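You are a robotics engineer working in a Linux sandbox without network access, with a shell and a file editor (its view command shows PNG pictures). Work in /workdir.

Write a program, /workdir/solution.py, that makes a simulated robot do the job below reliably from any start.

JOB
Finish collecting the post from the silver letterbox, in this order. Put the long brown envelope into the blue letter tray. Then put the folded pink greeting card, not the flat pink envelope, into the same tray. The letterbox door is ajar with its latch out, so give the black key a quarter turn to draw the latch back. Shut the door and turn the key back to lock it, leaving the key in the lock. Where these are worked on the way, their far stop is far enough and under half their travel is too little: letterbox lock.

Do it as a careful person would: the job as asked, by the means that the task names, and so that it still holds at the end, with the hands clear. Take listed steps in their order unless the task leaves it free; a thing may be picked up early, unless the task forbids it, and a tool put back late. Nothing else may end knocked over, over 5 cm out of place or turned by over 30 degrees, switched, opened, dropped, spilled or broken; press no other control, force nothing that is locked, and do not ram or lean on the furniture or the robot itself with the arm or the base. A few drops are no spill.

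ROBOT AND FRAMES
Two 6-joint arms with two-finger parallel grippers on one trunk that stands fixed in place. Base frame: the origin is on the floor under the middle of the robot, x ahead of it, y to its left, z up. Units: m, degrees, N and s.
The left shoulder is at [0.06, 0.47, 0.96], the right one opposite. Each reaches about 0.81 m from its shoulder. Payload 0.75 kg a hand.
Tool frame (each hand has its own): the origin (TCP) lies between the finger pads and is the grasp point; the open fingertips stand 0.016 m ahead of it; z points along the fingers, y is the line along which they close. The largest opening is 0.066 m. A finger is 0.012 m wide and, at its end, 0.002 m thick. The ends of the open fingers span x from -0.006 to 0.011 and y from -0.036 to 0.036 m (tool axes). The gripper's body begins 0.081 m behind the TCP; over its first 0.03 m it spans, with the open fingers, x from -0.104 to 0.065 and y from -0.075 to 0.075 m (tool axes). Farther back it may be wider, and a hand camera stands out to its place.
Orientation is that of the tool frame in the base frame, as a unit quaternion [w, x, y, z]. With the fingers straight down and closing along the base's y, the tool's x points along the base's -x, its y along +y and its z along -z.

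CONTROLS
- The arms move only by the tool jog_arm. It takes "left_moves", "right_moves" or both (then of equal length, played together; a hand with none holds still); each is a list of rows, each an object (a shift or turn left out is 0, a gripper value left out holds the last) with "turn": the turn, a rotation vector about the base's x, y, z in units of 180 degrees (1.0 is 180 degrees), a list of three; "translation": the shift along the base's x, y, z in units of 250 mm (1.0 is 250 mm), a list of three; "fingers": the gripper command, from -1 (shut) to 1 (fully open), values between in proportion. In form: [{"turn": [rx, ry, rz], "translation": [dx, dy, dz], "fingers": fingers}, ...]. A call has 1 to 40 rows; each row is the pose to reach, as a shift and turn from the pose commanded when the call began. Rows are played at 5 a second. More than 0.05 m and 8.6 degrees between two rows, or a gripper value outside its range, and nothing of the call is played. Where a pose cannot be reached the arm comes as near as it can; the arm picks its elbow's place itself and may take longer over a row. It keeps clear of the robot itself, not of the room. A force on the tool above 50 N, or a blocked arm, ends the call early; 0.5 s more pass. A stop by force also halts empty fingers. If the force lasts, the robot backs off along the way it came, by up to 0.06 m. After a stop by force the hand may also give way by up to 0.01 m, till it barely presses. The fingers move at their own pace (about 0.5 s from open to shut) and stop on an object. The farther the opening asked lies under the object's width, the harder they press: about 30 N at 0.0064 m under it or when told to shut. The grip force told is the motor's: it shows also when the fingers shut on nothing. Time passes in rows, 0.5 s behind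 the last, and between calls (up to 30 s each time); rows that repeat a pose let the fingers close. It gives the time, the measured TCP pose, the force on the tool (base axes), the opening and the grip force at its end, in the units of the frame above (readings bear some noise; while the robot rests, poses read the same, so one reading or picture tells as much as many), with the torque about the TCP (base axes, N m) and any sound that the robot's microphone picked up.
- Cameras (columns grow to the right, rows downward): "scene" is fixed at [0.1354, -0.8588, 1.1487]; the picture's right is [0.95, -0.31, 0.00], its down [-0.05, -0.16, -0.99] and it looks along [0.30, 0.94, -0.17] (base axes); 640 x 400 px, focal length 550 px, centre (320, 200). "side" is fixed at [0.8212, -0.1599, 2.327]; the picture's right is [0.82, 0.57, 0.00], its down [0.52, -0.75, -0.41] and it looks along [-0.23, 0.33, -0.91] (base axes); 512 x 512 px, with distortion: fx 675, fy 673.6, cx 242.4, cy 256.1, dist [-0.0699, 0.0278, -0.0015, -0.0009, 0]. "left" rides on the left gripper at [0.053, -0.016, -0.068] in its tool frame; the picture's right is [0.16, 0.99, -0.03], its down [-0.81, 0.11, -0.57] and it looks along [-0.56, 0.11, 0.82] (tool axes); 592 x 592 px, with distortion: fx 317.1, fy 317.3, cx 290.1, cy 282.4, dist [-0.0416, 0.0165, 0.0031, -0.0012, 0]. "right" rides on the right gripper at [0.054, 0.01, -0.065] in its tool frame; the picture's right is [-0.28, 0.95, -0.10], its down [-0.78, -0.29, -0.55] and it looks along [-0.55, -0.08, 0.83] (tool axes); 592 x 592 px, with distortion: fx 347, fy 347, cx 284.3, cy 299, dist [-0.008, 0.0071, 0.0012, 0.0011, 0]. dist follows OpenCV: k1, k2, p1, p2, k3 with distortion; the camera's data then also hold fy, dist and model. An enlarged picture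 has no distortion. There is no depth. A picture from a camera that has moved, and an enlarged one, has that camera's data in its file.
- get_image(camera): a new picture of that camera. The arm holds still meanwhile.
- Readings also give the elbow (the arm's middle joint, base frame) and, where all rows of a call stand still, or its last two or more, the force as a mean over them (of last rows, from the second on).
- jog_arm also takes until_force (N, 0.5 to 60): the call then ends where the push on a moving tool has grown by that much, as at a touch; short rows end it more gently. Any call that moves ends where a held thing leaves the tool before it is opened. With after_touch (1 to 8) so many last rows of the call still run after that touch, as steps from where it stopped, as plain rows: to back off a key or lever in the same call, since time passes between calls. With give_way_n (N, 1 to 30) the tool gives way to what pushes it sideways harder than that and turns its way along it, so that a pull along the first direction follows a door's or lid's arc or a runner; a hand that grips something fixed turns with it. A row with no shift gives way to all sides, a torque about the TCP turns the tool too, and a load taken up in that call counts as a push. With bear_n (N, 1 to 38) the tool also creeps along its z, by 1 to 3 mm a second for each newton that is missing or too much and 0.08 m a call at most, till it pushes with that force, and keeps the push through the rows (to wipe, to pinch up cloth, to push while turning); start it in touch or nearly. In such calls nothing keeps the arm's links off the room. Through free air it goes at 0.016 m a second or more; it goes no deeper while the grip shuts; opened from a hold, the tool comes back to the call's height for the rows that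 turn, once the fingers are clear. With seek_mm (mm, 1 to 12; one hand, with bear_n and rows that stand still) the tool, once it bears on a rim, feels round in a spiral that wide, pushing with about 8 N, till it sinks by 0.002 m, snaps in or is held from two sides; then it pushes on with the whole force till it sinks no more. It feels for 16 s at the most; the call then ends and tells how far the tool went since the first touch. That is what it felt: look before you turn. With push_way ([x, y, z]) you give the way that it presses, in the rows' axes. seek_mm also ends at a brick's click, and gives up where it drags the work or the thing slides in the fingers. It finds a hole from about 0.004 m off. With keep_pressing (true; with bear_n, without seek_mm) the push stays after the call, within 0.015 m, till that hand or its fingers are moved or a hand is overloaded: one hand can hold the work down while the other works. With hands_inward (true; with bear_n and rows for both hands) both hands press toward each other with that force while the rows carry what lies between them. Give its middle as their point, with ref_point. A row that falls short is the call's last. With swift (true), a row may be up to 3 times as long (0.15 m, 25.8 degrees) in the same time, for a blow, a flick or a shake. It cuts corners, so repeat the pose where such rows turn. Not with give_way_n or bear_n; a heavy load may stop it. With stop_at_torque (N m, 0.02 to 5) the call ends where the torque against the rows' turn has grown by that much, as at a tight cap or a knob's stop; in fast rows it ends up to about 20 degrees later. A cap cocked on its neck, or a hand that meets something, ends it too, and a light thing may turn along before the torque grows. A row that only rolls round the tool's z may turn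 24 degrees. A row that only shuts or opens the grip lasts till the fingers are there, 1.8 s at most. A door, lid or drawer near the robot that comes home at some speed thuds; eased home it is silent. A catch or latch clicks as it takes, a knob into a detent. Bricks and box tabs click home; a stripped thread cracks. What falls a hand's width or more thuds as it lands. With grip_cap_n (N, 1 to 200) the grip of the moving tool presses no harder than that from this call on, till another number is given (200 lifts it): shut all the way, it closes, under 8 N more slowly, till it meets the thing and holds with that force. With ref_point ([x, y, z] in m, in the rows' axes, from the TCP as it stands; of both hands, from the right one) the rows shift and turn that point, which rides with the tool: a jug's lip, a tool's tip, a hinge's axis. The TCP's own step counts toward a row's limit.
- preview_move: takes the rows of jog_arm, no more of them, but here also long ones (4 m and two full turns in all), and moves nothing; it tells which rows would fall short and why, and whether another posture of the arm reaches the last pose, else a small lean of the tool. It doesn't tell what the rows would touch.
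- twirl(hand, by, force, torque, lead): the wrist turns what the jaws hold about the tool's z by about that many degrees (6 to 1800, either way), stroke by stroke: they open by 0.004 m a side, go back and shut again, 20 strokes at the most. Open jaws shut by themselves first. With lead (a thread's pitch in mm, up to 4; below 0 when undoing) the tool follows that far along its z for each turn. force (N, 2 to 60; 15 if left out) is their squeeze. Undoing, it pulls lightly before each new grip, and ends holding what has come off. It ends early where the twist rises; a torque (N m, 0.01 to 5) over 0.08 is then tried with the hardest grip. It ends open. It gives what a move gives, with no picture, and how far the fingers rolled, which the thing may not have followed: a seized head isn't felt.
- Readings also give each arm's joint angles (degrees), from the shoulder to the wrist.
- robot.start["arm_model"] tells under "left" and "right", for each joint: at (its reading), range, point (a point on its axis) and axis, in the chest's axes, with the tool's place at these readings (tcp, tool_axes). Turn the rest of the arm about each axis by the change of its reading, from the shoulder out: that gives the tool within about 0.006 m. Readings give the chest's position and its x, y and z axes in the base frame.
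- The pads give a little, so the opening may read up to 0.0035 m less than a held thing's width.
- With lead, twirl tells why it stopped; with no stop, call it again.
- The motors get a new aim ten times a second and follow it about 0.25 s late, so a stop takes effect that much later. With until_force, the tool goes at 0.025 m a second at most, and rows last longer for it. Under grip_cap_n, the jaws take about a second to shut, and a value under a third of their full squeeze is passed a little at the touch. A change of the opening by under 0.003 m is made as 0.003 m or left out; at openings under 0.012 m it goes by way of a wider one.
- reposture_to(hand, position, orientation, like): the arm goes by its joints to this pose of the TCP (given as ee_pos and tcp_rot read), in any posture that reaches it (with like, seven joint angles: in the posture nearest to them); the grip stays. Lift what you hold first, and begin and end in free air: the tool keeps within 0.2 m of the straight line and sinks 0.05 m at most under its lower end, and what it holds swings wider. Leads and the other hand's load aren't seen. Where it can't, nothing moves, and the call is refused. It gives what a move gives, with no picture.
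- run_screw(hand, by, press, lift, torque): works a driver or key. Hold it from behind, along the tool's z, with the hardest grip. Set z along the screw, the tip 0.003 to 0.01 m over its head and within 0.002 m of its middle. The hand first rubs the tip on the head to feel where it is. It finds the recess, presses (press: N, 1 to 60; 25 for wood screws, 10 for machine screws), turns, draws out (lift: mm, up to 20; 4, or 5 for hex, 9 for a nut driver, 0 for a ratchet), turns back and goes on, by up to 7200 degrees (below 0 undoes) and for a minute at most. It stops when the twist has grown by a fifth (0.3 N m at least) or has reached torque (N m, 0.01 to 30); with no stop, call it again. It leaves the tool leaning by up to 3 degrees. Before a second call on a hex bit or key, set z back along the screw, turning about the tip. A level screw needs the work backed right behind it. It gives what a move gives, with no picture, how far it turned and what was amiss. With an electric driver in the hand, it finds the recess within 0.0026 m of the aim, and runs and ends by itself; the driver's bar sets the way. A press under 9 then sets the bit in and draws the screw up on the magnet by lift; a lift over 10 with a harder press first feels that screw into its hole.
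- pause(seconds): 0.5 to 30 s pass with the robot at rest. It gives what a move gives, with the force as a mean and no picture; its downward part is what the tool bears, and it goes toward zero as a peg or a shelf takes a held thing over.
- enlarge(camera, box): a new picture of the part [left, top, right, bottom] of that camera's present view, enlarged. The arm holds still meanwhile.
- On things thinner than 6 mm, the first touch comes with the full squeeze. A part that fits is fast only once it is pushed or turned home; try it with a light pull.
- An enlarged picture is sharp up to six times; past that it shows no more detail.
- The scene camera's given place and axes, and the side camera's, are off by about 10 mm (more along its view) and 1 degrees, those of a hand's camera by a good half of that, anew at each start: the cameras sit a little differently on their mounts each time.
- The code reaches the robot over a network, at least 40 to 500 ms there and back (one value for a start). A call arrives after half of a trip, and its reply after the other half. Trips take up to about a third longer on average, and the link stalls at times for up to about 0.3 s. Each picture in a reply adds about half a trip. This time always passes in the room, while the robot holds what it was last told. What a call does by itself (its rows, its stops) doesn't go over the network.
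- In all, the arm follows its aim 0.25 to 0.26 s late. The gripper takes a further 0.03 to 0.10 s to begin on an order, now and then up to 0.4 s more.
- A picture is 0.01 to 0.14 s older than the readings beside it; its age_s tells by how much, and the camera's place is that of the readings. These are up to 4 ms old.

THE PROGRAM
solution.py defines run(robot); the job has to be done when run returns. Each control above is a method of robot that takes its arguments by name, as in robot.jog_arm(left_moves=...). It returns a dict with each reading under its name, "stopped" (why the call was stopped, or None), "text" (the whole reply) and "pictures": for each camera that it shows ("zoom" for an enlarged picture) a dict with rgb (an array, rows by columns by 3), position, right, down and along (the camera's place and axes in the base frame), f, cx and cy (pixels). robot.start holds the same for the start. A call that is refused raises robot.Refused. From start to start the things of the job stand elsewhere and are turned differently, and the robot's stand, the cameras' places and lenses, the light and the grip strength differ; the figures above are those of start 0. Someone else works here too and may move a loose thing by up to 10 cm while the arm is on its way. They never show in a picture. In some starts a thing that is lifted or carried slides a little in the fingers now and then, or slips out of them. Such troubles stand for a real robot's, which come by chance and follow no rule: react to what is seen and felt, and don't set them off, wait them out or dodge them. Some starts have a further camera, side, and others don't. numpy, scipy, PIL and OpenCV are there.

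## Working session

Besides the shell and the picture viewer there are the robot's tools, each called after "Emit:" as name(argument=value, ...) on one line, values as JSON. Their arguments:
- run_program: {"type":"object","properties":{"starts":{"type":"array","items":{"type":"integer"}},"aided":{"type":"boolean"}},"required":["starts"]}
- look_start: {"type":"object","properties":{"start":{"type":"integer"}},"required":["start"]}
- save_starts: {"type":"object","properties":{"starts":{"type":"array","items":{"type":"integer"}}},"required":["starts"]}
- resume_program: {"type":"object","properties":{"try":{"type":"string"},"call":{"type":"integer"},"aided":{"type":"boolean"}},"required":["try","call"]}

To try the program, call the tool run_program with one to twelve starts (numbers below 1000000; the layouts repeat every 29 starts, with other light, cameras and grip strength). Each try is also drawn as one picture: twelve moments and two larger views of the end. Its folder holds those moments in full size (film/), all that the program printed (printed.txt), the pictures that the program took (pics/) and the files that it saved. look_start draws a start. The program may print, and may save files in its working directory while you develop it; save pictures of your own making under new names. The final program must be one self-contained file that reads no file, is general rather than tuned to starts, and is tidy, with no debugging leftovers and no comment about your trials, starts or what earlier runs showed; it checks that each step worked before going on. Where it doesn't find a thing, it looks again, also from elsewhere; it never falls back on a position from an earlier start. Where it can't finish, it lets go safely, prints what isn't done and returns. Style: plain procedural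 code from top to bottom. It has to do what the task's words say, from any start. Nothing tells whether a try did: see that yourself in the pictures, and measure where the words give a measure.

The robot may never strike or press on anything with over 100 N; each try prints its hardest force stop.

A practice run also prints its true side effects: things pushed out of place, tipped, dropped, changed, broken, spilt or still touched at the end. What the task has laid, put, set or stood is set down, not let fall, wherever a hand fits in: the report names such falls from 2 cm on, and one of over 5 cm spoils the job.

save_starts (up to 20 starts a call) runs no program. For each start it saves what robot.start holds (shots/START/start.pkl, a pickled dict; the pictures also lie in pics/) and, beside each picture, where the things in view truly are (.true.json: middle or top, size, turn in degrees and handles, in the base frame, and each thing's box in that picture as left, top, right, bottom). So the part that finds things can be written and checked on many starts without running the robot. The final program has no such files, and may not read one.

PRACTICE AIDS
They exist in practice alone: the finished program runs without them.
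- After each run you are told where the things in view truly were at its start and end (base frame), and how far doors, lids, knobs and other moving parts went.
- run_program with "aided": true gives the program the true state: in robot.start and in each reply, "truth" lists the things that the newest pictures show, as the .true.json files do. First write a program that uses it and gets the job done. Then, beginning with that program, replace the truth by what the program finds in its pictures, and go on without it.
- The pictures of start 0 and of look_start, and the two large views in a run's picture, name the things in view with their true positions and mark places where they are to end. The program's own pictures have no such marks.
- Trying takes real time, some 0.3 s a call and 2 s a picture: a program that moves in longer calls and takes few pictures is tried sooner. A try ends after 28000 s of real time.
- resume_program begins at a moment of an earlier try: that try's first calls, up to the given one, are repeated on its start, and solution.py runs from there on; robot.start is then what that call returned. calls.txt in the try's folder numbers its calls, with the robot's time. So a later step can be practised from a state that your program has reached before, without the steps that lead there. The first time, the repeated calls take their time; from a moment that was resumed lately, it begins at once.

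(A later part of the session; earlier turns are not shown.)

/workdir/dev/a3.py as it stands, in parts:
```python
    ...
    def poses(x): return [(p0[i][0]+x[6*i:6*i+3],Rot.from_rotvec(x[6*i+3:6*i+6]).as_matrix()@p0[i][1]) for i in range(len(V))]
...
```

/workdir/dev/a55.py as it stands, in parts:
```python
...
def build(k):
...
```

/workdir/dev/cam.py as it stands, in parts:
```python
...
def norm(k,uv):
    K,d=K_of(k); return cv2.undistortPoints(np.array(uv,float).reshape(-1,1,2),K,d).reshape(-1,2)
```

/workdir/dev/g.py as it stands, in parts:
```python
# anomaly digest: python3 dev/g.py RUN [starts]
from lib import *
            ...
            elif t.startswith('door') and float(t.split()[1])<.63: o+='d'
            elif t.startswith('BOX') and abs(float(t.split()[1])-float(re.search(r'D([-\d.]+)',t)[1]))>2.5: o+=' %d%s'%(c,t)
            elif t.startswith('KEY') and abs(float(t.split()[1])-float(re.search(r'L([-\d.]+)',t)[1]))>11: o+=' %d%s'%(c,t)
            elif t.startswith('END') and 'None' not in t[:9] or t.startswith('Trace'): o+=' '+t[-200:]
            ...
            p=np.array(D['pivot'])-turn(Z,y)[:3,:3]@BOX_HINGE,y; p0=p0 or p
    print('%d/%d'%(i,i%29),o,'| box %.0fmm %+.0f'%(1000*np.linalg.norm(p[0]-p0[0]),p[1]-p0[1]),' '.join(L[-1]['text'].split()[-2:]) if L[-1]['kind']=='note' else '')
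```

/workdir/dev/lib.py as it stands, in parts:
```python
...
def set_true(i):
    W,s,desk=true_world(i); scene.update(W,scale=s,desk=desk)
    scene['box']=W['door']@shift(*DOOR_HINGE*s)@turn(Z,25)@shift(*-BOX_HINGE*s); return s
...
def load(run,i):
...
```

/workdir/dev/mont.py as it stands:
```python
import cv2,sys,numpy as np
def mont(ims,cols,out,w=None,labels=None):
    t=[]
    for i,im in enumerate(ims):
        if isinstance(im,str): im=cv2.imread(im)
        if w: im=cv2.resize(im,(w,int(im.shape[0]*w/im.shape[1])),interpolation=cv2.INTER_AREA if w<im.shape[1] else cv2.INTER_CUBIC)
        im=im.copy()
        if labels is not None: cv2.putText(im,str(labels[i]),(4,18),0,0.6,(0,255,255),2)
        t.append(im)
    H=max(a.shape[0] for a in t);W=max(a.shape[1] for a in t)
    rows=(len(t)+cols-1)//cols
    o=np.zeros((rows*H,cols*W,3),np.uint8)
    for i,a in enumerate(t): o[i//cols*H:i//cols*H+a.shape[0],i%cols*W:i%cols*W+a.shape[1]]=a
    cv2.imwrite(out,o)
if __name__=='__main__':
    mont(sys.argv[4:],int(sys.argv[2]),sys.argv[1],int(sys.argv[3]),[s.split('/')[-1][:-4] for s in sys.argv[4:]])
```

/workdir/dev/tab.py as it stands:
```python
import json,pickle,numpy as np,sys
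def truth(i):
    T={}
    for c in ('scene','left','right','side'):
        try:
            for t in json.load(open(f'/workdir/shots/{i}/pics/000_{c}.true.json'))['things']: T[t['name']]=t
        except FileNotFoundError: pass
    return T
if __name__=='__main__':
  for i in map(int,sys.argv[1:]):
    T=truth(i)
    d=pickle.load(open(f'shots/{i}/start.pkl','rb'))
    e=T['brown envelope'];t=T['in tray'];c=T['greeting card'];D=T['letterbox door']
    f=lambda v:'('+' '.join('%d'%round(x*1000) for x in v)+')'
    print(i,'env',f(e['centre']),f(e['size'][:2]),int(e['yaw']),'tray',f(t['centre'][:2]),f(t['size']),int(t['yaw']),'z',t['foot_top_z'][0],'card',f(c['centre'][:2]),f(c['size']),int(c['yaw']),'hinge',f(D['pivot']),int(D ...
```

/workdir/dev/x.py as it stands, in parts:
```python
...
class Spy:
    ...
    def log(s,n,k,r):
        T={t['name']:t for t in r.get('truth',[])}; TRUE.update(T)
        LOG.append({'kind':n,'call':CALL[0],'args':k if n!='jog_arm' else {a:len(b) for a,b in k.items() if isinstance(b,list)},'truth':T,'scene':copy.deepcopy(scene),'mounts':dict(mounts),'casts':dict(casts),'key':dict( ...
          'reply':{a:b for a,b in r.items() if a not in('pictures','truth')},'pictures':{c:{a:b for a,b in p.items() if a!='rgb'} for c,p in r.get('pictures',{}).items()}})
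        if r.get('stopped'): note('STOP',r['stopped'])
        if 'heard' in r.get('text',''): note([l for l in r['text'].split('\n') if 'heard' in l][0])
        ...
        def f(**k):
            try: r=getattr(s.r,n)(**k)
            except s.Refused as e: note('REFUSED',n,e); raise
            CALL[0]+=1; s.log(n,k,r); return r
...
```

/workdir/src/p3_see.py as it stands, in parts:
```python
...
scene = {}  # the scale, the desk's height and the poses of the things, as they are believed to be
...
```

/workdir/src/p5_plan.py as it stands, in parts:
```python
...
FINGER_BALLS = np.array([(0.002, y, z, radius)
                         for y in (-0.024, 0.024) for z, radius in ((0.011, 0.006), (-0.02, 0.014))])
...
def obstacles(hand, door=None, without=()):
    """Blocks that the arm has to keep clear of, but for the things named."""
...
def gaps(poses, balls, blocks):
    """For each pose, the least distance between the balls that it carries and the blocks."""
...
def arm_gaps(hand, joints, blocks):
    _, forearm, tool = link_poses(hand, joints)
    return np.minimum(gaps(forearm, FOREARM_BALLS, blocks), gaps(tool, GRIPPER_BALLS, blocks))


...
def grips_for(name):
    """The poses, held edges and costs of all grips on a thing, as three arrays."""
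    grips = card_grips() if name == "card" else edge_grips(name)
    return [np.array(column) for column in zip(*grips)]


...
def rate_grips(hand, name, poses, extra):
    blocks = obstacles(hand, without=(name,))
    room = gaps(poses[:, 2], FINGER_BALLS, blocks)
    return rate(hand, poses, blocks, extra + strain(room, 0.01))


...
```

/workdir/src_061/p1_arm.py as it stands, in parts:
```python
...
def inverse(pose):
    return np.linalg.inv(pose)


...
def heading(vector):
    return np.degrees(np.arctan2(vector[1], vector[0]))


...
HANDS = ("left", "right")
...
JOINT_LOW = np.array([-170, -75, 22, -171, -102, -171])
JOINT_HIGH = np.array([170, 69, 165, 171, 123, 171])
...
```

Emit:
run_program(starts=[6000,6001,6002,6003,6004,6005,6006,6007,6008,6009,6010,6011])

```text
start 6000: the program ran to its end; ended at 193 s after 97 calls; force stops 0; side effects: none; picture: runs/063_start6000/film.png
truly, at the start (base frame, m): brown envelope middle [0.636, -0.134, 0.948], turned -93.0 degrees; in tray middle [0.516, 0.169, 0.702], turned 178.0 degrees; greeting card middle [0.369, -0.207, 0.741], turned 25.0 degrees; letterbox lock middle [0.525, -0.207, 0.806], turned to 0.0 degrees (shut 0.0, open 90.0); letterbox door middle [0.549, -0.149, 0.801], turned to 25.0 degrees (shut 0.0, open 112.0); black key middle [0.515, -0.194, 0.806], turned -28.0 degrees; letterbox middle [0.625, -0.161, 0.809], turned -93.0 degrees
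truly, at the end (base frame, m): brown envelope middle [0.52, 0.157, 0.675], turned -105.0 degrees; in tray middle [0.516, 0.169, 0.702], turned 178.0 degrees; greeting card middle [0.479, 0.17, 0.702], turned 97.0 degrees; letterbox lock middle [0.6, -0.23, 0.806], turned to 0.1 degrees (shut 0.0, open 90.0); letterbox door middle [0.594, -0.167, 0.801], turned to 0.2 degrees (shut 0.0, open 112.0)
truly, parts that move: letterbox lock turns from 0 (shut) to 90 (open) degrees: 0 at the start, 0 to 90 on the way, 0.1 at the end; letterbox door turns from 0 (shut) to 112 (open) degrees: 25 at the start, -0 to 25 on the way, 0.2 at the end

start 6001: the program ran to its end; ended at 274 s after 112 calls; force stops 0; side effects: none; picture: runs/063_start6001/film.png
truly, at the start (base frame, m): brown envelope middle [0.448, 0.499, 0.957], turned -46.0 degrees; in tray middle [0.153, 0.638, 0.71], turned 79.0 degrees; greeting card middle [0.492, 0.233, 0.75], turned 78.0 degrees; letterbox lock middle [0.426, 0.368, 0.815], turned to 0.0 degrees (shut 0.0, open 90.0); letterbox door middle [0.4, 0.425, 0.81], turned to 25.0 degrees (shut 0.0, open 112.0); black key middle [0.41, 0.37, 0.815], turned 19.0 degrees; letterbox middle [0.46, 0.473, 0.818], turned -46.0 degrees
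truly, at the end (base frame, m): brown envelope middle [0.158, 0.671, 0.684], turned 170.0 degrees; in tray middle [0.153, 0.638, 0.71], turned 79.0 degrees; greeting card middle [0.131, 0.619, 0.711], turned -32.0 degrees; letterbox lock middle [0.481, 0.403, 0.815], turned to 0.0 degrees (shut 0.0, open 90.0); letterbox door middle [0.432, 0.443, 0.81], turned to -0.0 degrees (shut 0.0, open 112.0); letterbox middle [0.461, 0.473, 0.818], turned -45.0 degrees
truly, parts that move: letterbox lock turns from 0 (shut) to 90 (open) degrees: 0 at the start, 0 to 90 on the way, 0 at the end; letterbox door turns from 0 (shut) to 112 (open) degrees: 25 at the start, -0 to 25 on the way, -0 at the end; letter scale tare button slides from 0 (shut) to 2 (open) mm: -0 at the start, -0 to -0 on the way, -0 at the end

start 6002: the program ran to its end; ended at 308 s after 123 calls; force stops 0; side effects: none; picture: runs/063_start6002/film.png
truly, at the start (base frame, m): brown envelope middle [0.621, -0.247, 1.051], turned -135.0 degrees; in tray middle [0.657, 0.212, 0.779], turned -4.0 degrees; greeting card middle [0.335, -0.13, 0.823], turned -111.0 degrees; letterbox lock middle [0.474, -0.228, 0.894], turned to 0.0 degrees (shut 0.0, open 90.0); letterbox door middle [0.537, -0.197, 0.889], turned to 25.0 degrees (shut 0.0, open 112.0); black key middle [0.476, -0.209, 0.894], turned -70.0 degrees; letterbox middle [0.59, -0.263, 0.898], turned -135.0 degrees
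truly, at the end (base frame, m): brown envelope middle [0.659, 0.239, 0.749], turned 72.0 degrees; in tray middle [0.657, 0.212, 0.779], turned -4.0 degrees; greeting card middle [0.641, 0.173, 0.78], turned -8.0 degrees; letterbox door middle [0.557, -0.233, 0.889], turned to 0.0 degrees (shut 0.0, open 112.0); black key middle [0.508, -0.27, 0.894], turned -44.0 degrees
truly, parts that move: letterbox lock turns from 0 (shut) to 90 (open) degrees: 0 at the start, 0 to 90 on the way, 0.1 at the end; letterbox door turns from 0 (shut) to 112 (open) degrees: 25 at the start, -0 to 25 on the way, 0 at the end

start 6003: the program ran to its end; ended at 201 s after 91 calls; force stops 0; side effects: none; picture: runs/063_start6003/film.png
truly, at the start (base frame, m): brown envelope middle [0.563, 0.387, 0.968], turned -44.0 degrees; in tray middle [0.408, 0.649, 0.718], turned 127.0 degrees; greeting card middle [0.487, 0.051, 0.758], turned 110.0 degrees; letterbox lock middle [0.546, 0.252, 0.824], turned to 0.0 degrees (shut 0.0, open 90.0); letterbox door middle [0.517, 0.31, 0.819], turned to 25.0 degrees (shut 0.0, open 112.0)
truly, at the end (base frame, m): brown envelope middle [0.438, 0.668, 0.691], turned 35.0 degrees; in tray middle [0.408, 0.649, 0.718], turned 127.0 degrees; greeting card middle [0.41, 0.668, 0.718], turned -51.0 degrees; letterbox lock middle [0.593, 0.298, 0.824], turned to 0.1 degrees (shut 0.0, open 90.0); letterbox door middle [0.539, 0.334, 0.819], turned to 0.0 degrees (shut 0.0, open 112.0)
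truly, parts that move: letterbox lock turns from 0 (shut) to 90 (open) degrees: 0 at the start, 0 to 90 on the way, 0.1 at the end; letterbox door turns from 0 (shut) to 112 (open) degrees: 25 at the start, -0 to 25 on the way, 0 at the end

start 6004: the program ran to its end; ended at 271 s after 120 calls; force stops 0; side effects: none; picture: runs/063_start6004/film.png
truly, at the start (base frame, m): brown envelope middle [0.663, -0.139, 1.042], turned -96.0 degrees; in tray middle [0.472, 0.233, 0.773], turned 60.0 degrees; greeting card middle [0.385, -0.301, 0.817], turned -12.0 degrees; letterbox lock middle [0.538, -0.216, 0.887], turned to 0.0 degrees (shut 0.0, open 90.0); letterbox door middle [0.567, -0.153, 0.882], turned to 25.0 degrees (shut 0.0, open 112.0); black key middle [0.528, -0.2, 0.887], turned -31.0 degrees
truly, at the end (base frame, m): brown envelope middle [0.526, 0.233, 0.744], turned -27.0 degrees; in tray middle [0.472, 0.233, 0.773], turned 60.0 degrees; greeting card middle [0.496, 0.207, 0.774], turned 54.0 degrees; letterbox lock middle [0.611, -0.236, 0.887], turned to 0.0 degrees (shut 0.0, open 90.0); letterbox door middle [0.608, -0.167, 0.882], turned to 0.2 degrees (shut 0.0, open 112.0)
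truly, parts that move: letterbox lock turns from 0 (shut) to 90 (open) degrees: 0 at the start, 0 to 90 on the way, 0 at the end; letterbox door turns from 0 (shut) to 112 (open) degrees: 25 at the start, -0 to 25 on the way, 0.2 at the end

start 6005: the program ran to its end; ended at 309 s after 117 calls; force stops 0; side effects: none; picture: runs/063_start6005/film.png
truly, at the start (base frame, m): brown envelope middle [0.435, 0.487, 0.975], turned -48.0 degrees; in tray middle [0.148, 0.662, 0.725], turned 143.0 degrees; greeting card middle [0.308, 0.054, 0.765], turned -91.0 degrees; letterbox door middle [0.383, 0.413, 0.826], turned to 25.0 degrees (shut 0.0, open 112.0)
truly, at the end (base frame, m): brown envelope middle [0.114, 0.661, 0.698], turned -128.0 degrees; in tray middle [0.149, 0.664, 0.725], turned 143.0 degrees; greeting card middle [0.142, 0.626, 0.725], turned 159.0 degrees; letterbox lock middle [0.471, 0.389, 0.831], turned to 0.1 degrees (shut 0.0, open 90.0); letterbox door middle [0.421, 0.43, 0.826], turned to 0.0 degrees (shut 0.0, open 112.0); letterbox middle [0.452, 0.46, 0.834], turned -45.0 degrees; black key middle [0.456, 0.384, 0.831], turned 46.0 degrees
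truly, parts that move: letterbox door turns from 0 (shut) to 112 (open) degrees: 25 at the start, -0 to 25 on the way, 0 at the end; letterbox lock turns from 0 (shut) to 90 (open) degrees: 0 at the start, 0 to 90 on the way, 0.1 at the end

start 6006: the program ran to its end; ended at 288 s after 116 calls; force stops 0; side effects: none; picture: runs/063_start6006/film.png
truly, at the start (base frame, m): brown envelope middle [0.361, 0.642, 1.054], turned -41.0 degrees; in tray middle [0.08, 0.86, 0.785], turned 129.0 degrees; greeting card middle [0.458, 0.184, 0.828], turned -38.0 degrees; letterbox lock middle [0.353, 0.496, 0.899], turned to 0.0 degrees (shut 0.0, open 90.0); letterbox door middle [0.318, 0.556, 0.894], turned to 25.0 degrees (shut 0.0, open 112.0); black key middle [0.335, 0.496, 0.899], turned 24.0 degrees; letterbox middle [0.378, 0.614, 0.902], turned -41.0 degrees
truly, at the end (base frame, m): brown envelope middle [0.098, 0.869, 0.756], turned 22.0 degrees; in tray middle [0.08, 0.86, 0.785], turned 129.0 degrees; greeting card middle [0.097, 0.887, 0.785], turned -32.0 degrees; letterbox lock middle [0.417, 0.542, 0.899], turned to 0.0 degrees (shut 0.0, open 90.0); letterbox door middle [0.357, 0.578, 0.894], turned to 0.0 degrees (shut 0.0, open 112.0); black key middle [0.4, 0.534, 0.899], turned 50.0 degrees; letterbox middle [0.384, 0.615, 0.902], turned -36.0 degrees
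truly, parts that move: letterbox lock turns from 0 (shut) to 90 (open) degrees: 0 at the start, 0 to 90 on the way, 0 at the end; letterbox door turns from 0 (shut) to 112 (open) degrees: 25 at the start, -0 to 25 on the way, 0 at the end; top drawer slides from 0 (shut) to 393 (open) mm: 0 at the start, 0 to 0 on the way, 0 at the end; letter scale tare button slides from 0 (shut) to 2 (open) mm: -0 at the start, -0 to -0 on the way, -0 at the end

start 6007: the program ran to its end; ended at 234 s after 102 calls; force stops 0; side effects: none; picture: runs/063_start6007/film.png
truly, at the start (base frame, m): brown envelope middle [0.651, 0.073, 0.984], turned -88.0 degrees; in tray middle [0.555, 0.415, 0.731], turned 137.0 degrees; greeting card middle [0.47, -0.213, 0.772], turned 74.0 degrees; letterbox lock middle [0.544, -0.013, 0.838], turned to 0.0 degrees (shut 0.0, open 90.0); letterbox door middle [0.563, 0.05, 0.833], turned to 25.0 degrees (shut 0.0, open 112.0); black key middle [0.533, 0.001, 0.838], turned -23.0 degrees
truly, at the end (base frame, m): brown envelope middle [0.574, 0.43, 0.704], turned 46.0 degrees; in tray middle [0.555, 0.415, 0.731], turned 137.0 degrees; greeting card middle [0.604, 0.416, 0.731], turned -118.0 degrees; letterbox lock middle [0.617, -0.02, 0.838], turned to 0.0 degrees (shut 0.0, open 90.0); letterbox door middle [0.605, 0.044, 0.833], turned to 0.0 degrees (shut 0.0, open 112.0)
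truly, parts that move: letterbox lock turns from 0 (shut) to 90 (open) degrees: 0 at the start, 0 to 90 on the way, 0 at the end; letterbox door turns from 0 (shut) to 112 (open) degrees: 25 at the start, -0 to 25 on the way, 0 at the end

start 6008: the program ran to its end; ended at 308 s after 139 calls; force stops 0; side effects: none; picture: runs/063_start6008/film.png
truly, at the start (base frame, m): brown envelope middle [0.66, 0.051, 0.965], turned -87.0 degrees; in tray middle [0.394, 0.347, 0.715], turned -154.0 degrees; greeting card middle [0.489, -0.204, 0.755], turned 130.0 degrees; letterbox lock middle [0.556, -0.035, 0.821], turned to 0.0 degrees (shut 0.0, open 90.0); letterbox door middle [0.574, 0.027, 0.816], turned to 25.0 degrees (shut 0.0, open 112.0); black key middle [0.545, -0.023, 0.821], turned -22.0 degrees
truly, at the end (base frame, m): brown envelope middle [0.401, 0.352, 0.688], turned -79.0 degrees; in tray middle [0.393, 0.349, 0.715], turned -154.0 degrees; greeting card middle [0.377, 0.317, 0.716], turned 4.0 degrees; letterbox lock middle [0.638, -0.029, 0.821], turned to 0.0 degrees (shut 0.0, open 90.0); letterbox door middle [0.601, 0.023, 0.816], turned to 0.2 degrees (shut 0.0, open 112.0)
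truly, parts that move: letterbox lock turns from 0 (shut) to 90 (open) degrees: 0 at the start, 0 to 90 on the way, 0 at the end; letterbox door turns from 0 (shut) to 112 (open) degrees: 25 at the start, -0 to 25 on the way, 0.2 at the end

start 6009: the program ran to its end; ended at 260 s after 127 calls; force stops 0; side effects: none; picture: runs/063_start6009/film.png
truly, at the start (base frame, m): brown envelope middle [0.506, -0.494, 0.988], turned -141.0 degrees; in tray middle [0.652, -0.117, 0.734], turned 48.0 degrees; greeting card middle [0.263, -0.233, 0.775], turned -168.0 degrees; letterbox lock middle [0.372, -0.462, 0.842], turned to 0.0 degrees (shut 0.0, open 90.0); letterbox door middle [0.433, -0.439, 0.837], turned to 25.0 degrees (shut 0.0, open 112.0); desk lamp plug middle [0.182, -1.114, 0.859], turned -141.0 degrees; ink pad middle [0.161, -0.735, 0.71], turned -170.0 degrees; letter scale middle [0.136, -0.943, 0.711], turned -141.0 degrees; letter scale tare button middle [0.042, -0.912, 0.72], slid to -0.0 (shut 0.0, open 0.002); desk lamp middle [-0.067, -0.995, 0.923], turned -141.0 degrees; pink envelope middle [-0.006, -0.8, 0.703], turned -53.0 degrees
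truly, at the end (base frame, m): brown envelope middle [0.675, -0.152, 0.707], turned -50.0 degrees; in tray middle [0.652, -0.117, 0.734], turned 48.0 degrees; greeting card middle [0.675, -0.107, 0.735], turned 92.0 degrees; letterbox door middle [0.461, -0.475, 0.837], turned to -0.0 degrees (shut 0.0, open 112.0); black key middle [0.411, -0.505, 0.842], turned -49.0 degrees; letterbox middle [0.488, -0.509, 0.845], turned -141.0 degrees
truly, parts that move: letterbox lock turns from 0 (shut) to 90 (open) degrees: 0 at the start, 0 to 90 on the way, 0 at the end; letterbox door turns from 0 (shut) to 112 (open) degrees: 25 at the start, -0 to 25 on the way, -0 at the end; letter scale tare button slides from 0 (shut) to 2 (open) mm: -0 at the start, -0 to -0 on the way, -0 at the end; cabinet door turns from 0 (shut) to 115 (open) degrees: 0 at the start, 0 to 0 on the way, 0 at the end

start 6010: the program ran to its end; ended at 282 s after 127 calls; force stops 0; side effects: none; picture: runs/063_start6010/film.png
truly, at the start (base frame, m): brown envelope middle [0.617, 0.094, 0.929], turned -85.0 degrees; in tray middle [0.424, 0.383, 0.69], turned -68.0 degrees; greeting card middle [0.399, -0.038, 0.728], turned -110.0 degrees; letterbox lock middle [0.521, 0.008, 0.792], turned to 0.0 degrees (shut 0.0, open 90.0); letterbox door middle [0.536, 0.068, 0.787], turned to 25.0 degrees (shut 0.0, open 112.0); black key middle [0.51, 0.019, 0.791], turned -20.0 degrees; letterbox middle [0.611, 0.068, 0.795], turned -85.0 degrees
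truly, at the end (base frame, m): brown envelope middle [0.469, 0.397, 0.664], turned 21.0 degrees; in tray middle [0.424, 0.383, 0.69], turned -68.0 degrees; greeting card middle [0.436, 0.373, 0.691], turned 102.0 degrees; letterbox lock middle [0.601, -0.002, 0.792], turned to 0.3 degrees (shut 0.0, open 90.0); letterbox door middle [0.582, 0.057, 0.787], turned to 0.1 degrees (shut 0.0, open 112.0)
truly, parts that move: letterbox lock turns from 0 (shut) to 90 (open) degrees: 0 at the start, 0 to 90 on the way, 0.3 at the end; letterbox door turns from 0 (shut) to 112 (open) degrees: 25 at the start, -0 to 25 on the way, 0.1 at the end

start 6011: the program ran to its end; ended at 279 s after 119 calls; force stops 0; side effects: none; picture: runs/063_start6011/film.png
truly, at the start (base frame, m): brown envelope middle [0.627, 0.026, 0.953], turned -89.0 degrees; in tray middle [0.432, 0.325, 0.71], turned 92.0 degrees; greeting card middle [0.384, -0.348, 0.749], turned -126.0 degrees; letterbox lock middle [0.523, -0.055, 0.813], turned to 0.0 degrees (shut 0.0, open 90.0); letterbox door middle [0.542, 0.005, 0.808], turned to 25.0 degrees (shut 0.0, open 112.0); black key middle [0.512, -0.042, 0.813], turned -24.0 degrees; letterbox middle [0.618, -0.001, 0.816], turned -89.0 degrees
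truly, at the end (base frame, m): brown envelope middle [0.449, 0.323, 0.684], turned 2.0 degrees; in tray middle [0.432, 0.325, 0.71], turned 92.0 degrees; greeting card middle [0.47, 0.306, 0.711], turned 81.0 degrees; letterbox lock middle [0.593, -0.066, 0.813], turned to 0.1 degrees (shut 0.0, open 90.0); letterbox door middle [0.582, -0.004, 0.808], turned to 0.1 degrees (shut 0.0, open 112.0)
truly, parts that move: letterbox lock turns from 0 (shut) to 90 (open) degrees: 0 at the start, 0 to 90 on the way, 0.1 at the end; letterbox door turns from 0 (shut) to 112 (open) degrees: 25 at the start, 0 to 25 on the way, 0.1 at the end; letter scale tare button slides from 0 (shut) to 2 (open) mm: -0 at the start, -0 to -0 on the way, -0 at the end
```

View /workdir/runs/063_start6008/film.png

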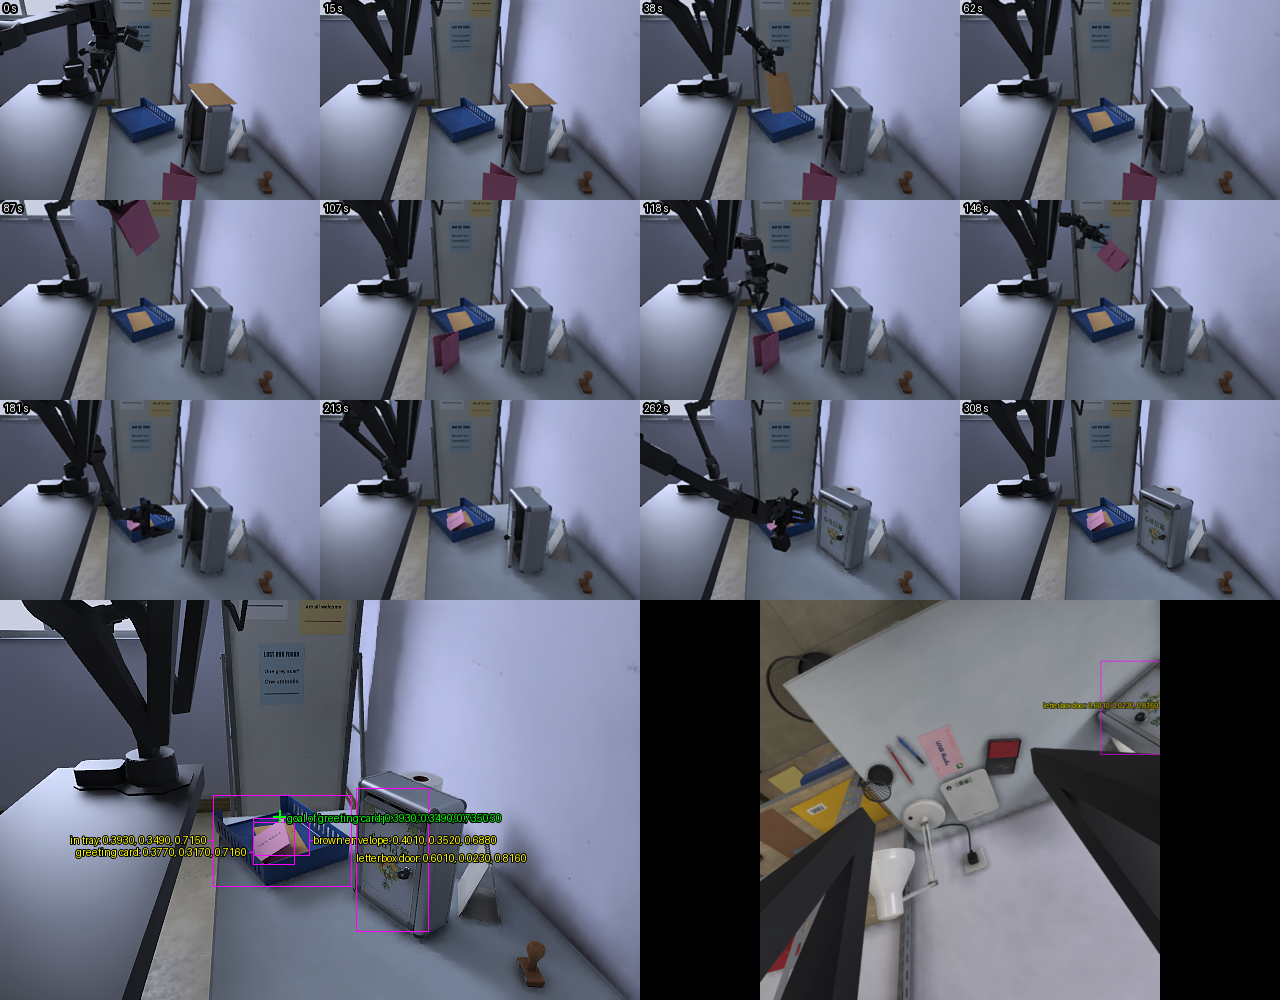

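```bash
cd /workdir; python3 - <<'E'
s=open('dev/g.py').read()
s=s.replace("elif t.startswith('BOX') and abs(","elif t.startswith('BOX') and 'DNone' not in t and abs(").replace("elif t.startswith('KEY') and abs(","elif t.startswith('KEY') and 'LNone' not in t and abs(")
s=s.replace("'| box %.0fmm %+.0f'%(1000*np.linalg.norm(p[0]-p0[0]),p[1]-p0[1])","'| box %.0fmm %+.0f'%(1000*np.linalg.norm(p[0]-p0[0]),p[1]-p0[1]) if p else ''")
open('dev/g.py','w').write(s)
E
python3 dev/g.py 063; grep -c . runs/063_start*/printed.txt
```

```text
6000/26  12El 30Cl 59K 79K  LNone DNone
6001/27  14El 32Cl 57P 76K 94K  LNone DNone
6002/28  12Er 33El 52A 55Cl 83K 104K  LNone DNone
6003/0  12El 29Cl 55K 73K  LNone DNone
6004/1  12El 30Cr 52Cl 82K 101K  LNone DNone
6005/2  14El 36Cl 60P 73K 84P 90A 102K  LNone DNone
6006/3  12El 30Cl 52P 58A 63A 71K 85P 98K  LNone DNone
6007/4  12chi32 12El 30Cl 56K 71P 85K  LNone DNone
6008/5  12El 29Cr 52Cl 84K 93A 105K 124K  LNone DNone
6009/6  12Er 31Er 49Cr 89K 108K  LNone DNone
6010/7  12El 30Cl 58K 77A 88K 112K  LNone DNone
6011/8  12El 30Cr 53Cl 80K 92P 105K  LNone DNone
runs/063_start6000/printed.txt:0
runs/063_start6001/printed.txt:0
runs/063_start6002/printed.txt:0
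runs/063_start6003/printed.txt:0
runs/063_start6004/printed.txt:0
runs/063_start6005/printed.txt:0
runs/063_start6006/printed.txt:0
runs/063_start6007/printed.txt:0
runs/063_start6008/printed.txt:0
runs/063_start6009/printed.txt:0
runs/063_start6010/printed.txt:0
runs/063_start6011/printed.txt:0
```

```bash
cd /workdir && awk '$1>=12 && $1<=50' runs/063_start6009/notes.txt | grep -v 'chi\|~' | cut -c1-130
```

```text
12 group [('e', 'sc', (0.95)), ('e', 'si', (0.84)), ('e', 'le', (0.77)), ('e', 'ri', (0.99)), ('e', 'ri', (0.64))]
12 group [('c', 'sc', (0.89)), ('c', 'si', (0.88)), ('c', 'ri', (0.74)), ('c', 'ri', (0.6))]
12 group [('t', 'le', (0.99)), ('t', 'sc', (0.92)), ('t', 'ri', (0.83)), ('t', 'le', (0.75)), ('t', 'si', (0.9)), ('t', 'ri', (0.7
12 survey 1.016 0.71
12 pick envelope right 60 6.8
14 track envelope ((0.99), (0.99), [-2, 4, -9, -1, -1, 0])
16 track envelope ((0.99), (0.76), [-1, 1, -1, 0, 0, 0])
21 shows 4077
21 lay 11.8
31 group [('e', 'sc', (0.98)), ('e', 'ri', (0.88)), ('e', 'si', (0.81))]
31 pick envelope right 20 0.8
33 track envelope ((0.99), (0.99), [1, -1, -1, 0, 0, 0])
35 track envelope ((0.99), (0.95), [1, 0, 0, 0, 0, 0])
40 shows 6796
40 lay 0.7
43 track tray ((0.85), (0.43), [-3, 0, 2, 0, 0, 0])
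44 sink 3
49 track tray ((0.97), (0.97), [-2, 1, 0, 0, -1, 0])
49 in tray 0.19 1.0
49 pick card right 14 0.7
```

View /workdir/runs/063_start6009/film.png

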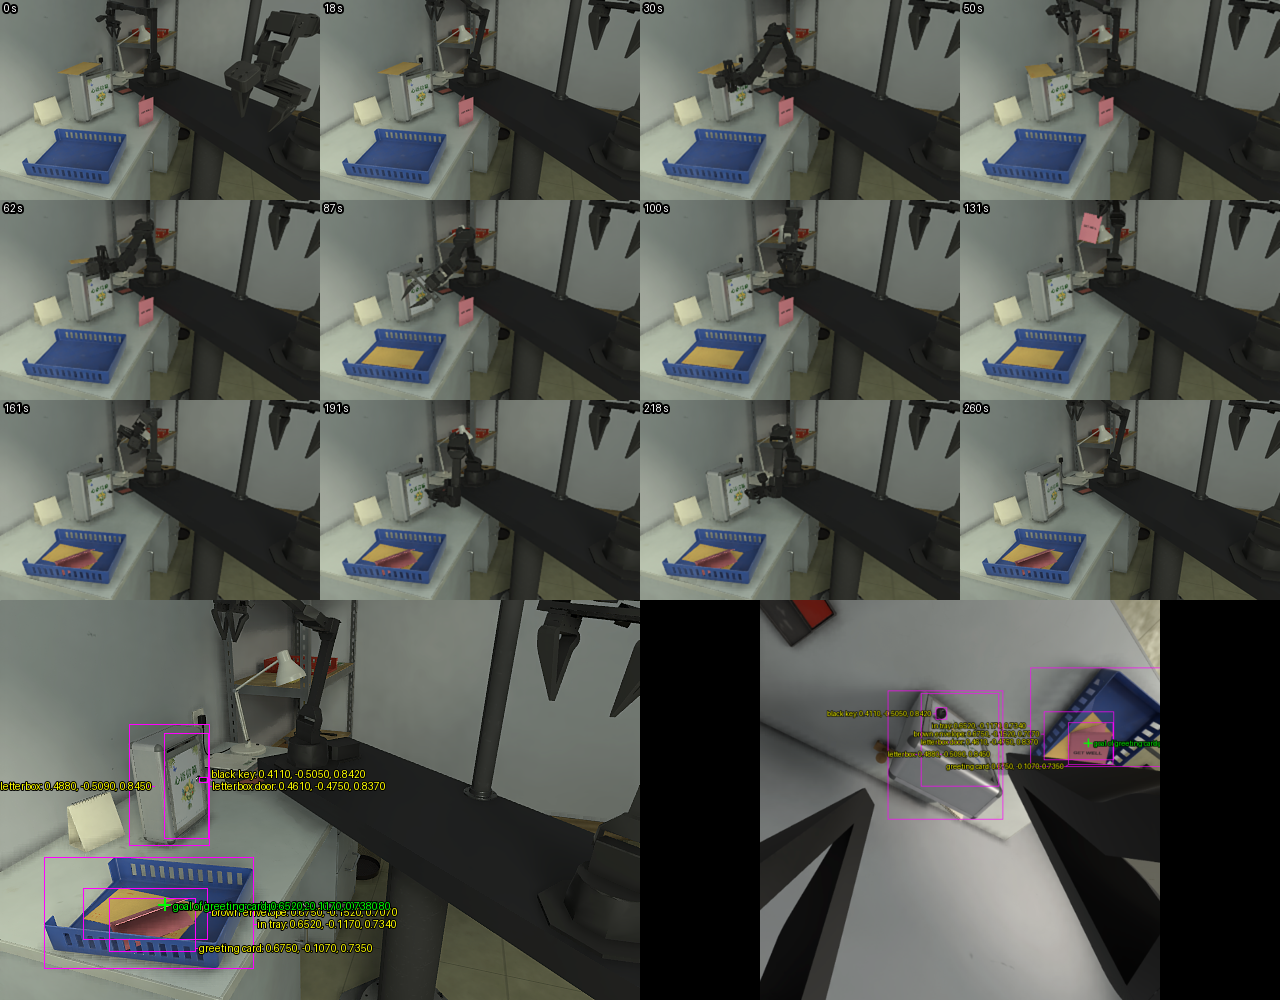

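```bash
cd /workdir && cat dev/a55.py; python3 -m pyflakes --version; python3 -m pycodestyle --version; python3 - <<'E'
import sys; sys.path.insert(0,'dev')
from lib import *
for i in range(29):
    s=set_true(i); B=scene['box']; f=lambda n:(inverse(B)@scene[n])[:2,3]/s
    print(i,'s%.2f'%s,'box(%.2f,%.2f)%4.0f'%(*B[:2,3],heading(B[:,0])),'tray(%.2f,%.2f)'%tuple(f('tray')),'card(%.2f,%.2f)'%tuple(f('card')))
E
```

```text
# planner fuzz on mixed layouts
from lib import *
import lib
from multiprocessing import Pool
lib.note=lambda *a:None
REL=[]
for i in range(29):
    s=set_true(i); B=inverse(scene['box']); REL.append({n:((B@scene[n])[:2,3]/s) for n in('tray','card')})
def build(k):
    r=np.random.default_rng(k); i=k%29; scene.clear(); s=set_true(i); B=scene['box']
    M=B@shift(*r.normal(0,.012,2))@turn(Z,r.normal(0,3))@inverse(B)
    for n in('box','door','envelope'): scene[n]=M@scene[n]
    while True:
        for n in('tray','card'):
            scene[n]=scene['box']@shift(*(REL[r.integers(29)][n]+r.normal(0,.015,2))*s,-BOX_HALF[2]*s)@turn(Z,r.uniform(0,360))
        t,c=scene['tray'][:2,3],scene['card'][:2,3]
        if (t[0]>.3 or t[1]>.64) and (c[0]>.25 or abs(c[1])>.67) and gaps(scene['tray'],np.c_[np.vstack(parts_of('tray')),np.full(28,.015)],obstacles('left',without=('robot','desk','tray','wall')))>0: return i
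def one(k):
    i=build(k); out=[]; worst=0; W={n:scene[n][:2,3]*100 for n in('box','tray','card')}
    for n in ('envelope','card'):
        p=plan_picking(n); l=plan_laying(p['hand'],n,p['grip']); worst=max(worst,p['cost'])
        out.append('%5.1f %s%2d lay %5.1f|'%(p['cost'],p['hand'][0],p['grip'],l['cost'])); scene.pop(n)
    key['twist']=0
    for stop in (90,0):
        for _ in range(2):
            p=plan_turning(stop); out.append('%s%.1f'%('P' if 'grip' in p else 'K',p['cost'])); worst=max(worst,p['cost'])
            scene['door']=swung(scene['door'],p['swing'])
            if 'grip' not in p: break
        key['twist']=stop
    return worst,'%d/%d '%(k,i)+' '.join(out)+' '+' '.join('%s(%.0f %.0f)'%(n[0],*v) for n,v in W.items())
if __name__=='__main__':
    R=Pool(2).map(one,range(*map(int,sys.argv[1:3])) if len(sys.argv)==3 else list(map(int,sys.argv[1:]))); print(len(R),'impossible',sum(w>=100 for w,o in R))
    print('\n'.join(o for w,o in R if w>15 or len(sys.argv)>3))
0 s1.00 box(0.58,0.36)  46 tray(0.09,0.32) card(-0.27,-0.16)
1 s1.08 box(0.65,-0.17)  -6 tray(-0.20,0.35) card(-0.24,-0.16)
2 s1.00 box(0.45,0.46)  41 tray(-0.09,0.35) card(-0.38,-0.20)
3 s1.08 box(0.38,0.61)  49 tray(-0.01,0.36) card(-0.27,-0.31)
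4 s1.01 box(0.64,0.04)   1 tray(-0.08,0.37) card(-0.16,-0.26)
5 s1.00 box(0.65,0.02)   3 tray(-0.24,0.33) card(-0.16,-0.21)
6 s1.02 box(0.48,-0.50) -51 tray(-0.19,0.37) card(-0.35,0.02)
7 s0.96 box(0.61,0.07)   5 tray(-0.16,0.34) card(-0.24,-0.08)
8 s0.98 box(0.62,-0.00)   1 tray(-0.19,0.34) card(-0.25,-0.34)
9 s0.97 box(0.62,0.00)   0 tray(-0.20,0.31) card(-0.22,-0.16)
10 s0.96 box(0.49,0.43)  41 tray(-0.11,0.40) card(-0.34,-0.01)
11 s1.00 box(0.46,0.48)  44 tray(-0.11,0.37) card(-0.30,-0.06)
12 s0.96 box(0.61,-0.02)  -6 tray(-0.10,0.34) card(-0.07,-0.25)
13 s1.02 box(0.63,0.02)   1 tray(-0.17,0.38) card(-0.38,-0.24)
14 s1.01 box(0.62,0.08)   5 tray(-0.13,0.31) card(-0.32,-0.09)
15 s0.97 box(0.61,-0.05)  -4 tray(-0.03,0.34) card(-0.21,-0.32)
16 s1.00 box(0.47,0.43)  43 tray(-0.06,0.37) card(-0.24,-0.20)
17 s1.10 box(0.64,0.13)   5 tray(0.01,0.28) card(-0.30,-0.18)
18 s1.08 box(0.64,0.03)  -5 tray(-0.22,0.31) card(-0.24,-0.17)
19 s1.00 box(0.62,0.04)   4 tray(-0.08,0.34) card(-0.21,-0.17)
20 s1.02 box(0.47,0.47)  46 tray(-0.07,0.33) card(-0.23,-0.14)
21 s0.96 box(0.63,-0.07)  -5 tray(-0.13,0.38) card(-0.24,-0.14)
22 s1.10 box(0.67,-0.43)  -6 tray(-0.13,0.34) card(-0.19,-0.36)
23 s1.12 box(0.66,0.12)   1 tray(-0.21,0.23) card(-0.31,-0.28)
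24 s0.98 box(0.65,-0.10)  -2 tray(-0.14,0.39) card(-0.34,-0.20)
25 s0.97 box(0.66,-0.11)   5 tray(-0.05,0.34) card(-0.23,-0.16)
26 s0.99 box(0.62,-0.16)  -3 tray(-0.13,0.33) card(-0.25,-0.08)
27 s0.99 box(0.46,0.47)  44 tray(-0.11,0.33) card(-0.14,-0.21)
28 s1.09 box(0.59,-0.26) -45 tray(-0.26,0.35) card(-0.26,-0.08)
python3.13: No module named pyflakes
python3.13: No module named pycodestyle
```

```bash
cd /workdir && sed -i 's/^lib.note=lambda \*a:None/lib.note=lambda *a:None; lib.clutter=lambda p:np.zeros(len(p))/' dev/a55.py && export OMP_NUM_THREADS=1 OPENBLAS_NUM_THREADS=1 && time timeout 570 python3 dev/a55.py 300 416
```

```text
116 impossible 5
318/28   inf l 0 lay 109.3|   1.4 r15 lay   1.4| P0.8 K1.0 K0.3 b(60 -26) t(63 9) c(26 -21)
347/28   inf l 0 lay 239.0|   3.4 l29 lay   1.3| P0.8 K1.4 K0.6 b(59 -25) t(74 10) c(35 -9)
376/28  21.8 r32 lay 357.5|   3.1 r64 lay 210.1| K1.5 K0.1 b(59 -28) t(65 14) c(25 -28)
405/28   inf l 0 lay 361.1| 220.5 r14 lay 220.5| P0.8 K1.2 K0.5 b(61 -24) t(84 6) c(31 -20)
406/0   1.0 l18 lay   0.6|   inf l 0 lay   0.6| K0.0 K0.6 b(60 37) t(33 60) c(67 5)
413/7   0.8 l21 lay   0.7|   0.5 l84 lay   0.2| K0.9 P0.8 K123.5 b(63 5) t(48 42) c(29 -17)
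real	4m12.686s
user	8m2.039s
sys	0m2.677s
```

```bash
cd /workdir && for d in runs/*_start{318,5016,5045,5074,6002}; do echo $d $(grep -E ' pick| lay' $d/notes.txt | tr '\n' ';'); done; python3 - <<'E'
import glob,re
from collections import defaultdict
W=defaultdict(lambda:defaultdict(list))
for f in sorted(glob.glob('/workdir/runs/0[56][0-9]_start*/notes.txt')):
    r=int(f.split('/')[-2][:3]); s=int(f.split('start')[1].split('/')[0])
    if r<57 or r in(61,62): continue
    L=[l.split() for l in open(f)]
    for i,w in enumerate(L):
        if len(w)<3: continue
        if w[1]=='pick': W[s%29][w[2][0]].append(float(w[-1]))
        if w[1]=='held':
            W[s%29]['k'].append(float([x for x in L[:i] if x[1]=='stroke'][-1][-3]))
for i in sorted(W): print(i,' '.join('%s%.0f'%(k,max(v)) for k,v in W[i].items()),end=' | ')
E
```

```text
runs/049_start318 12 pick envelope right 66 23.4;21 lay 361.6;31 pick envelope left 9 4.8;41 lay 3.5;49 pick card left 4 2.1;58 lay 0.0;63 lay 0.0;
runs/055_start5016 12 pick envelope right 66 22.7;21 lay 365.1;31 pick envelope left 9 4.9;41 lay 3.7;49 pick card left 4 2.2;66 pick card right 7 3.4;75 lay 219.0;85 pick card right 7 3.3;94 lay 219.8;104 pick card right 7 3.3;113 lay 220.8;123 pick card right 7 3.3;132 lay 221.9;142 pick card left 6 0.2;152 lay 0.2;166 pick card left 12 0.2;176 lay 0.1;
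runs/056_start5016 12 pick envelope right 66 22.7;21 lay 365.9;31 pick envelope left 9 5.1;43 lay 3.8;51 pick card left 4 2.2;61 lay 0.4;
runs/057_start5016 12 pick envelope right 66 22.7;21 lay 364.5;31 pick envelope left 12 2.2;42 lay 1.0;51 pick card left 4 2.3;61 lay 0.4;
runs/059_start5045 12 pick envelope right 66 23.4;21 lay 364.4;
runs/060_start5045 12 pick envelope right 66 20.8;21 lay 365.4;33 pick envelope left 12 2.9;44 lay 1.5;52 pick card left 6 2.5;62 lay 0.3;67 lay 0.4;
runs/060_start5074 12 pick envelope right 66 20.7;21 lay 365.6;33 pick envelope left 12 2.4;44 lay 1.4;52 pick card left 6 2.4;62 lay 0.4;67 lay 0.4;
runs/063_start6002 12 pick envelope right 66 20.6;21 lay 367.0;33 pick envelope left 12 2.0;45 lay 1.1;55 pick card left 6 2.5;65 lay 0.3;
0 e2 c1 k0 | 1 e3 c3 k0 | 2 e3 c1 k4 | 3 e1 c0 k2 | 4 e1 c3 k4 | 5 e1 c3 k5 | 6 e7 c1 k2 | 7 e1 c1 k4 | 8 e1 c3 k1 | 9 e1 c4 k1 | 10 e2 c1 k0 | 11 e2 c0 k2 | 12 e1 c3 k1 | 13 e1 c3 k1 | 14 e0 c0 k2 | 15 e1 c3 k3 | 16 e3 c1 k0 | 17 e1 c2 k0 | 18 e1 c1 k0 | 19 e1 c1 k4 | 20 e3 c2 k0 | 21 e2 c3 k0 | 22 e3 c0 k0 | 23 e1 c0 k0 | 24 e1 cinf f9 k1 | 25 e1 c3 k0 | 26 e1 c3 k0 | 27 e3 c2 k0 | 28 e23 c2 k2 | 
```

```bash
cd /workdir && cat > dev/a61.py <<'E'
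from a55 import *
for k,n in ((318,'envelope'),(347,'envelope'),(405,'envelope'),(376,'envelope'),(406,'card')):
    build(k); poses,_,extra=grips_for(n)
    if n=='card': scene.pop('envelope')
    for hand in HANDS:
        c,J=rate_grips(hand,n,scene[n]@poses,extra); B=obstacles(hand,without=(n,))
        for g in np.argsort(c)[:3]:
            if c[g]<200: print(k,hand,g,'yaw',(g//2%17)*15-120,'cost %.0f'%c[g],'margins',np.minimum(J[g]-JOINT_LOW,JOINT_HIGH-J[g]).min(0),'bend',J[g][:,4],'room',1000*arm_gaps(hand,J[g],B),'finger %.0f'%(1000*gaps(scene[n]@poses[g,2],FINGER_BALLS,B)))
E
cd dev; python3 a61.py
```

```text
318 left 18 yaw 15 cost 105 margins [138.4   1.9  -0.8  84.6  22.4 164.7] bend [100.6  95.4  92.5  94. ] room [170.8 139.4 138.6 168.8] finger 24
318 left 20 yaw 30 cost 105 margins [138.3   2.4  -0.8  85.5  34.  155.7] bend [89.  80.5 77.5 79.2] room [171.2 153.1 152.2 168.8] finger 24
318 left 23 yaw 45 cost 105 margins [136.9   3.   -0.8  42.8  25.  145. ] bend [-77.  -64.3 -61.3 -63.3] room [170.8 169.2 150.4 168. ] finger 23
318 right 28 yaw 90 cost 106 margins [120.3   4.   -0.8  84.   17.7 161.9] bend [105.3  98.3  94.5  96.5] room [68.7 30.8 -0.8 27.3] finger 19
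318 right 26 yaw 75 cost 106 margins [121.8   3.3  -0.8  82.2   7.1 163.5] bend [115.9 111.8 108.5 110.2] room [ 46.3  16.2 -13.    4.8] finger 22
318 right 30 yaw 105 cost 106 margins [120.1   4.7  -0.8  85.6  28.8 153. ] bend [94.2 83.5 79.4 81.8] room [86.4 40.3  7.1 49.5] finger 11
347 left 18 yaw 15 cost 105 margins [138.5   1.9  -0.8  84.3  20.4 165.3] bend [102.6  97.8  95.   96.5] room [170.9 143.3 143.8 167.3] finger 24
347 left 20 yaw 30 cost 105 margins [138.6   2.4  -0.8  85.3  31.9 157.2] bend [91.1 83.2 80.1 81.9] room [171.5 144.7 148.8 169. ] finger 24
347 left 23 yaw 45 cost 105 margins [137.5   3.   -0.8  43.9  22.8 146.9] bend [-79.2 -67.2 -64.1 -66.1] room [171.2 151.1 145.5 166.4] finger 23
347 right 28 yaw 90 cost 106 margins [119.9   3.8  -0.8  83.6  15.6 162.3] bend [107.4 101.   97.3  99.3] room [55.9 19.3 -9.3 17.8] finger 19
347 right 26 yaw 75 cost 106 margins [121.6   3.2  -0.8  81.9   5.1 163.8] bend [117.9 114.3 111.1 112.7] room [ 32.4   3.4 -24.1  -3.3] finger 22
347 right 30 yaw 105 cost 106 margins [119.4   4.5  -0.8  85.3  26.6 154.9] bend [96.4 86.5 82.5 84.8] room [77.2 31.1  0.6 41.1] finger 11
405 left 18 yaw 15 cost 105 margins [140.    1.9  -0.8  84.5  21.8 165. ] bend [101.2  96.   93.2  94.7] room [172.1 171.8 154.  169.3] finger 24
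405 left 20 yaw 30 cost 105 margins [140.    2.4  -0.8  85.4  33.4 156.1] bend [89.6 81.3 78.2 80. ] room [172.6 171.8 154.1 170. ] finger 24
405 left 23 yaw 45 cost 105 margins [138.7   3.   -0.8  43.1  24.3 145.4] bend [-77.7 -65.1 -62.1 -64.1] room [172.1 170.1 146.1 167.2] finger 23
405 right 28 yaw 90 cost 106 margins [119.9   3.7  -0.8  84.1  18.4 162.3] bend [104.6  97.7  94.1  96. ] room [58.5 20.6 -9.8 17.8] finger 19
405 right 26 yaw 75 cost 106 margins [121.3   3.1  -0.8  82.4   7.7 163.9] bend [115.3 111.3 108.1 109.7] room [ 36.9   6.9 -21.8  -3.3] finger 22
405 right 30 yaw 105 cost 106 margins [119.8   4.4  -0.8  85.6  29.7 153.2] bend [93.3 82.9 79.  81.2] room [76.4 29.5 -1.7 39.2] finger 11
376 left 18 yaw 15 cost 105 margins [137.8   2.2  -0.8  85.1  28.2 160.1] bend [94.8 87.9 84.9 86.6] room [170.7 169.  152.1 168.4] finger 24
376 left 21 yaw 30 cost 105 margins [136.9   2.8  -0.8  45.6  19.1 150.3] bend [-82.9 -72.3 -69.2 -71.1] room [170.7 168.3 152.2 168. ] finger 23
376 left 20 yaw 30 cost 105 margins [137.1   2.8  -0.8  86.1  40.1 150.4] bend [82.9 72.4 69.3 71.2] room [170.7 168.2 155.6 168. ] finger 24
376 right 32 yaw 120 cost 7 margins [121.9  26.7  29.4  74.6  54.1 148.4] bend [68.9 59.7 55.4 56.8] room [105.7  25.5   5.7  52.9] finger 3
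376 right 26 yaw 75 cost 105 margins [119.9   3.8  -0.8  82.7  10.9 162.6] bend [112.1 106.6 103.1 104.9] room [81.7 48.4 15.  33.5] finger 22
376 right 30 yaw 105 cost 105 margins [119.3  10.9  -0.8  84.   32.8 148.4] bend [90.2 76.6 72.6 75.7] room [113.8  55.6  23.3  63.6] finger 11
406 left 64 yaw 105 cost 105 margins [138.4   0.1  -0.8 171.   22.5  75.2] bend [100.5  94.2  89.9  97.6] room [34.9 17.9 16.1 21.9] finger 120
406 left 65 yaw 105 cost 105 margins [138.8   0.1  -0.8 171.   22.5  87.2] bend [100.5  94.2  89.9  97.6] room [32.2  2.4  3.3 12.3] finger 120
```

```bash
cd /workdir; python3 - <<'E'
import glob,pickle,numpy as np
O=[]
for d in sorted(glob.glob('/workdir/runs/0[56][0-9]_start*')):
    try: L=pickle.load(open(d+'/log.pkl','rb'))
    except Exception: continue
    o=np.array([[e['arms'][h]['offset'][2] for h in('left','right')] for e in L if 'arms' in e]).min(0); O.append(o)
    if o.min()<-0.8: print(d.split('/')[-1],int(d.split('start')[-1])%29,o.round(2),max(e['call'] for e in L),'calls')
print(len(O))
E
```

```text
059_start5041 24 [-1.06 -0.43] 128 calls
062_start5058 12 [-0.88 -0.13] 164 calls
062_start5061 15 [-0.81 -0.23] 146 calls
98
```

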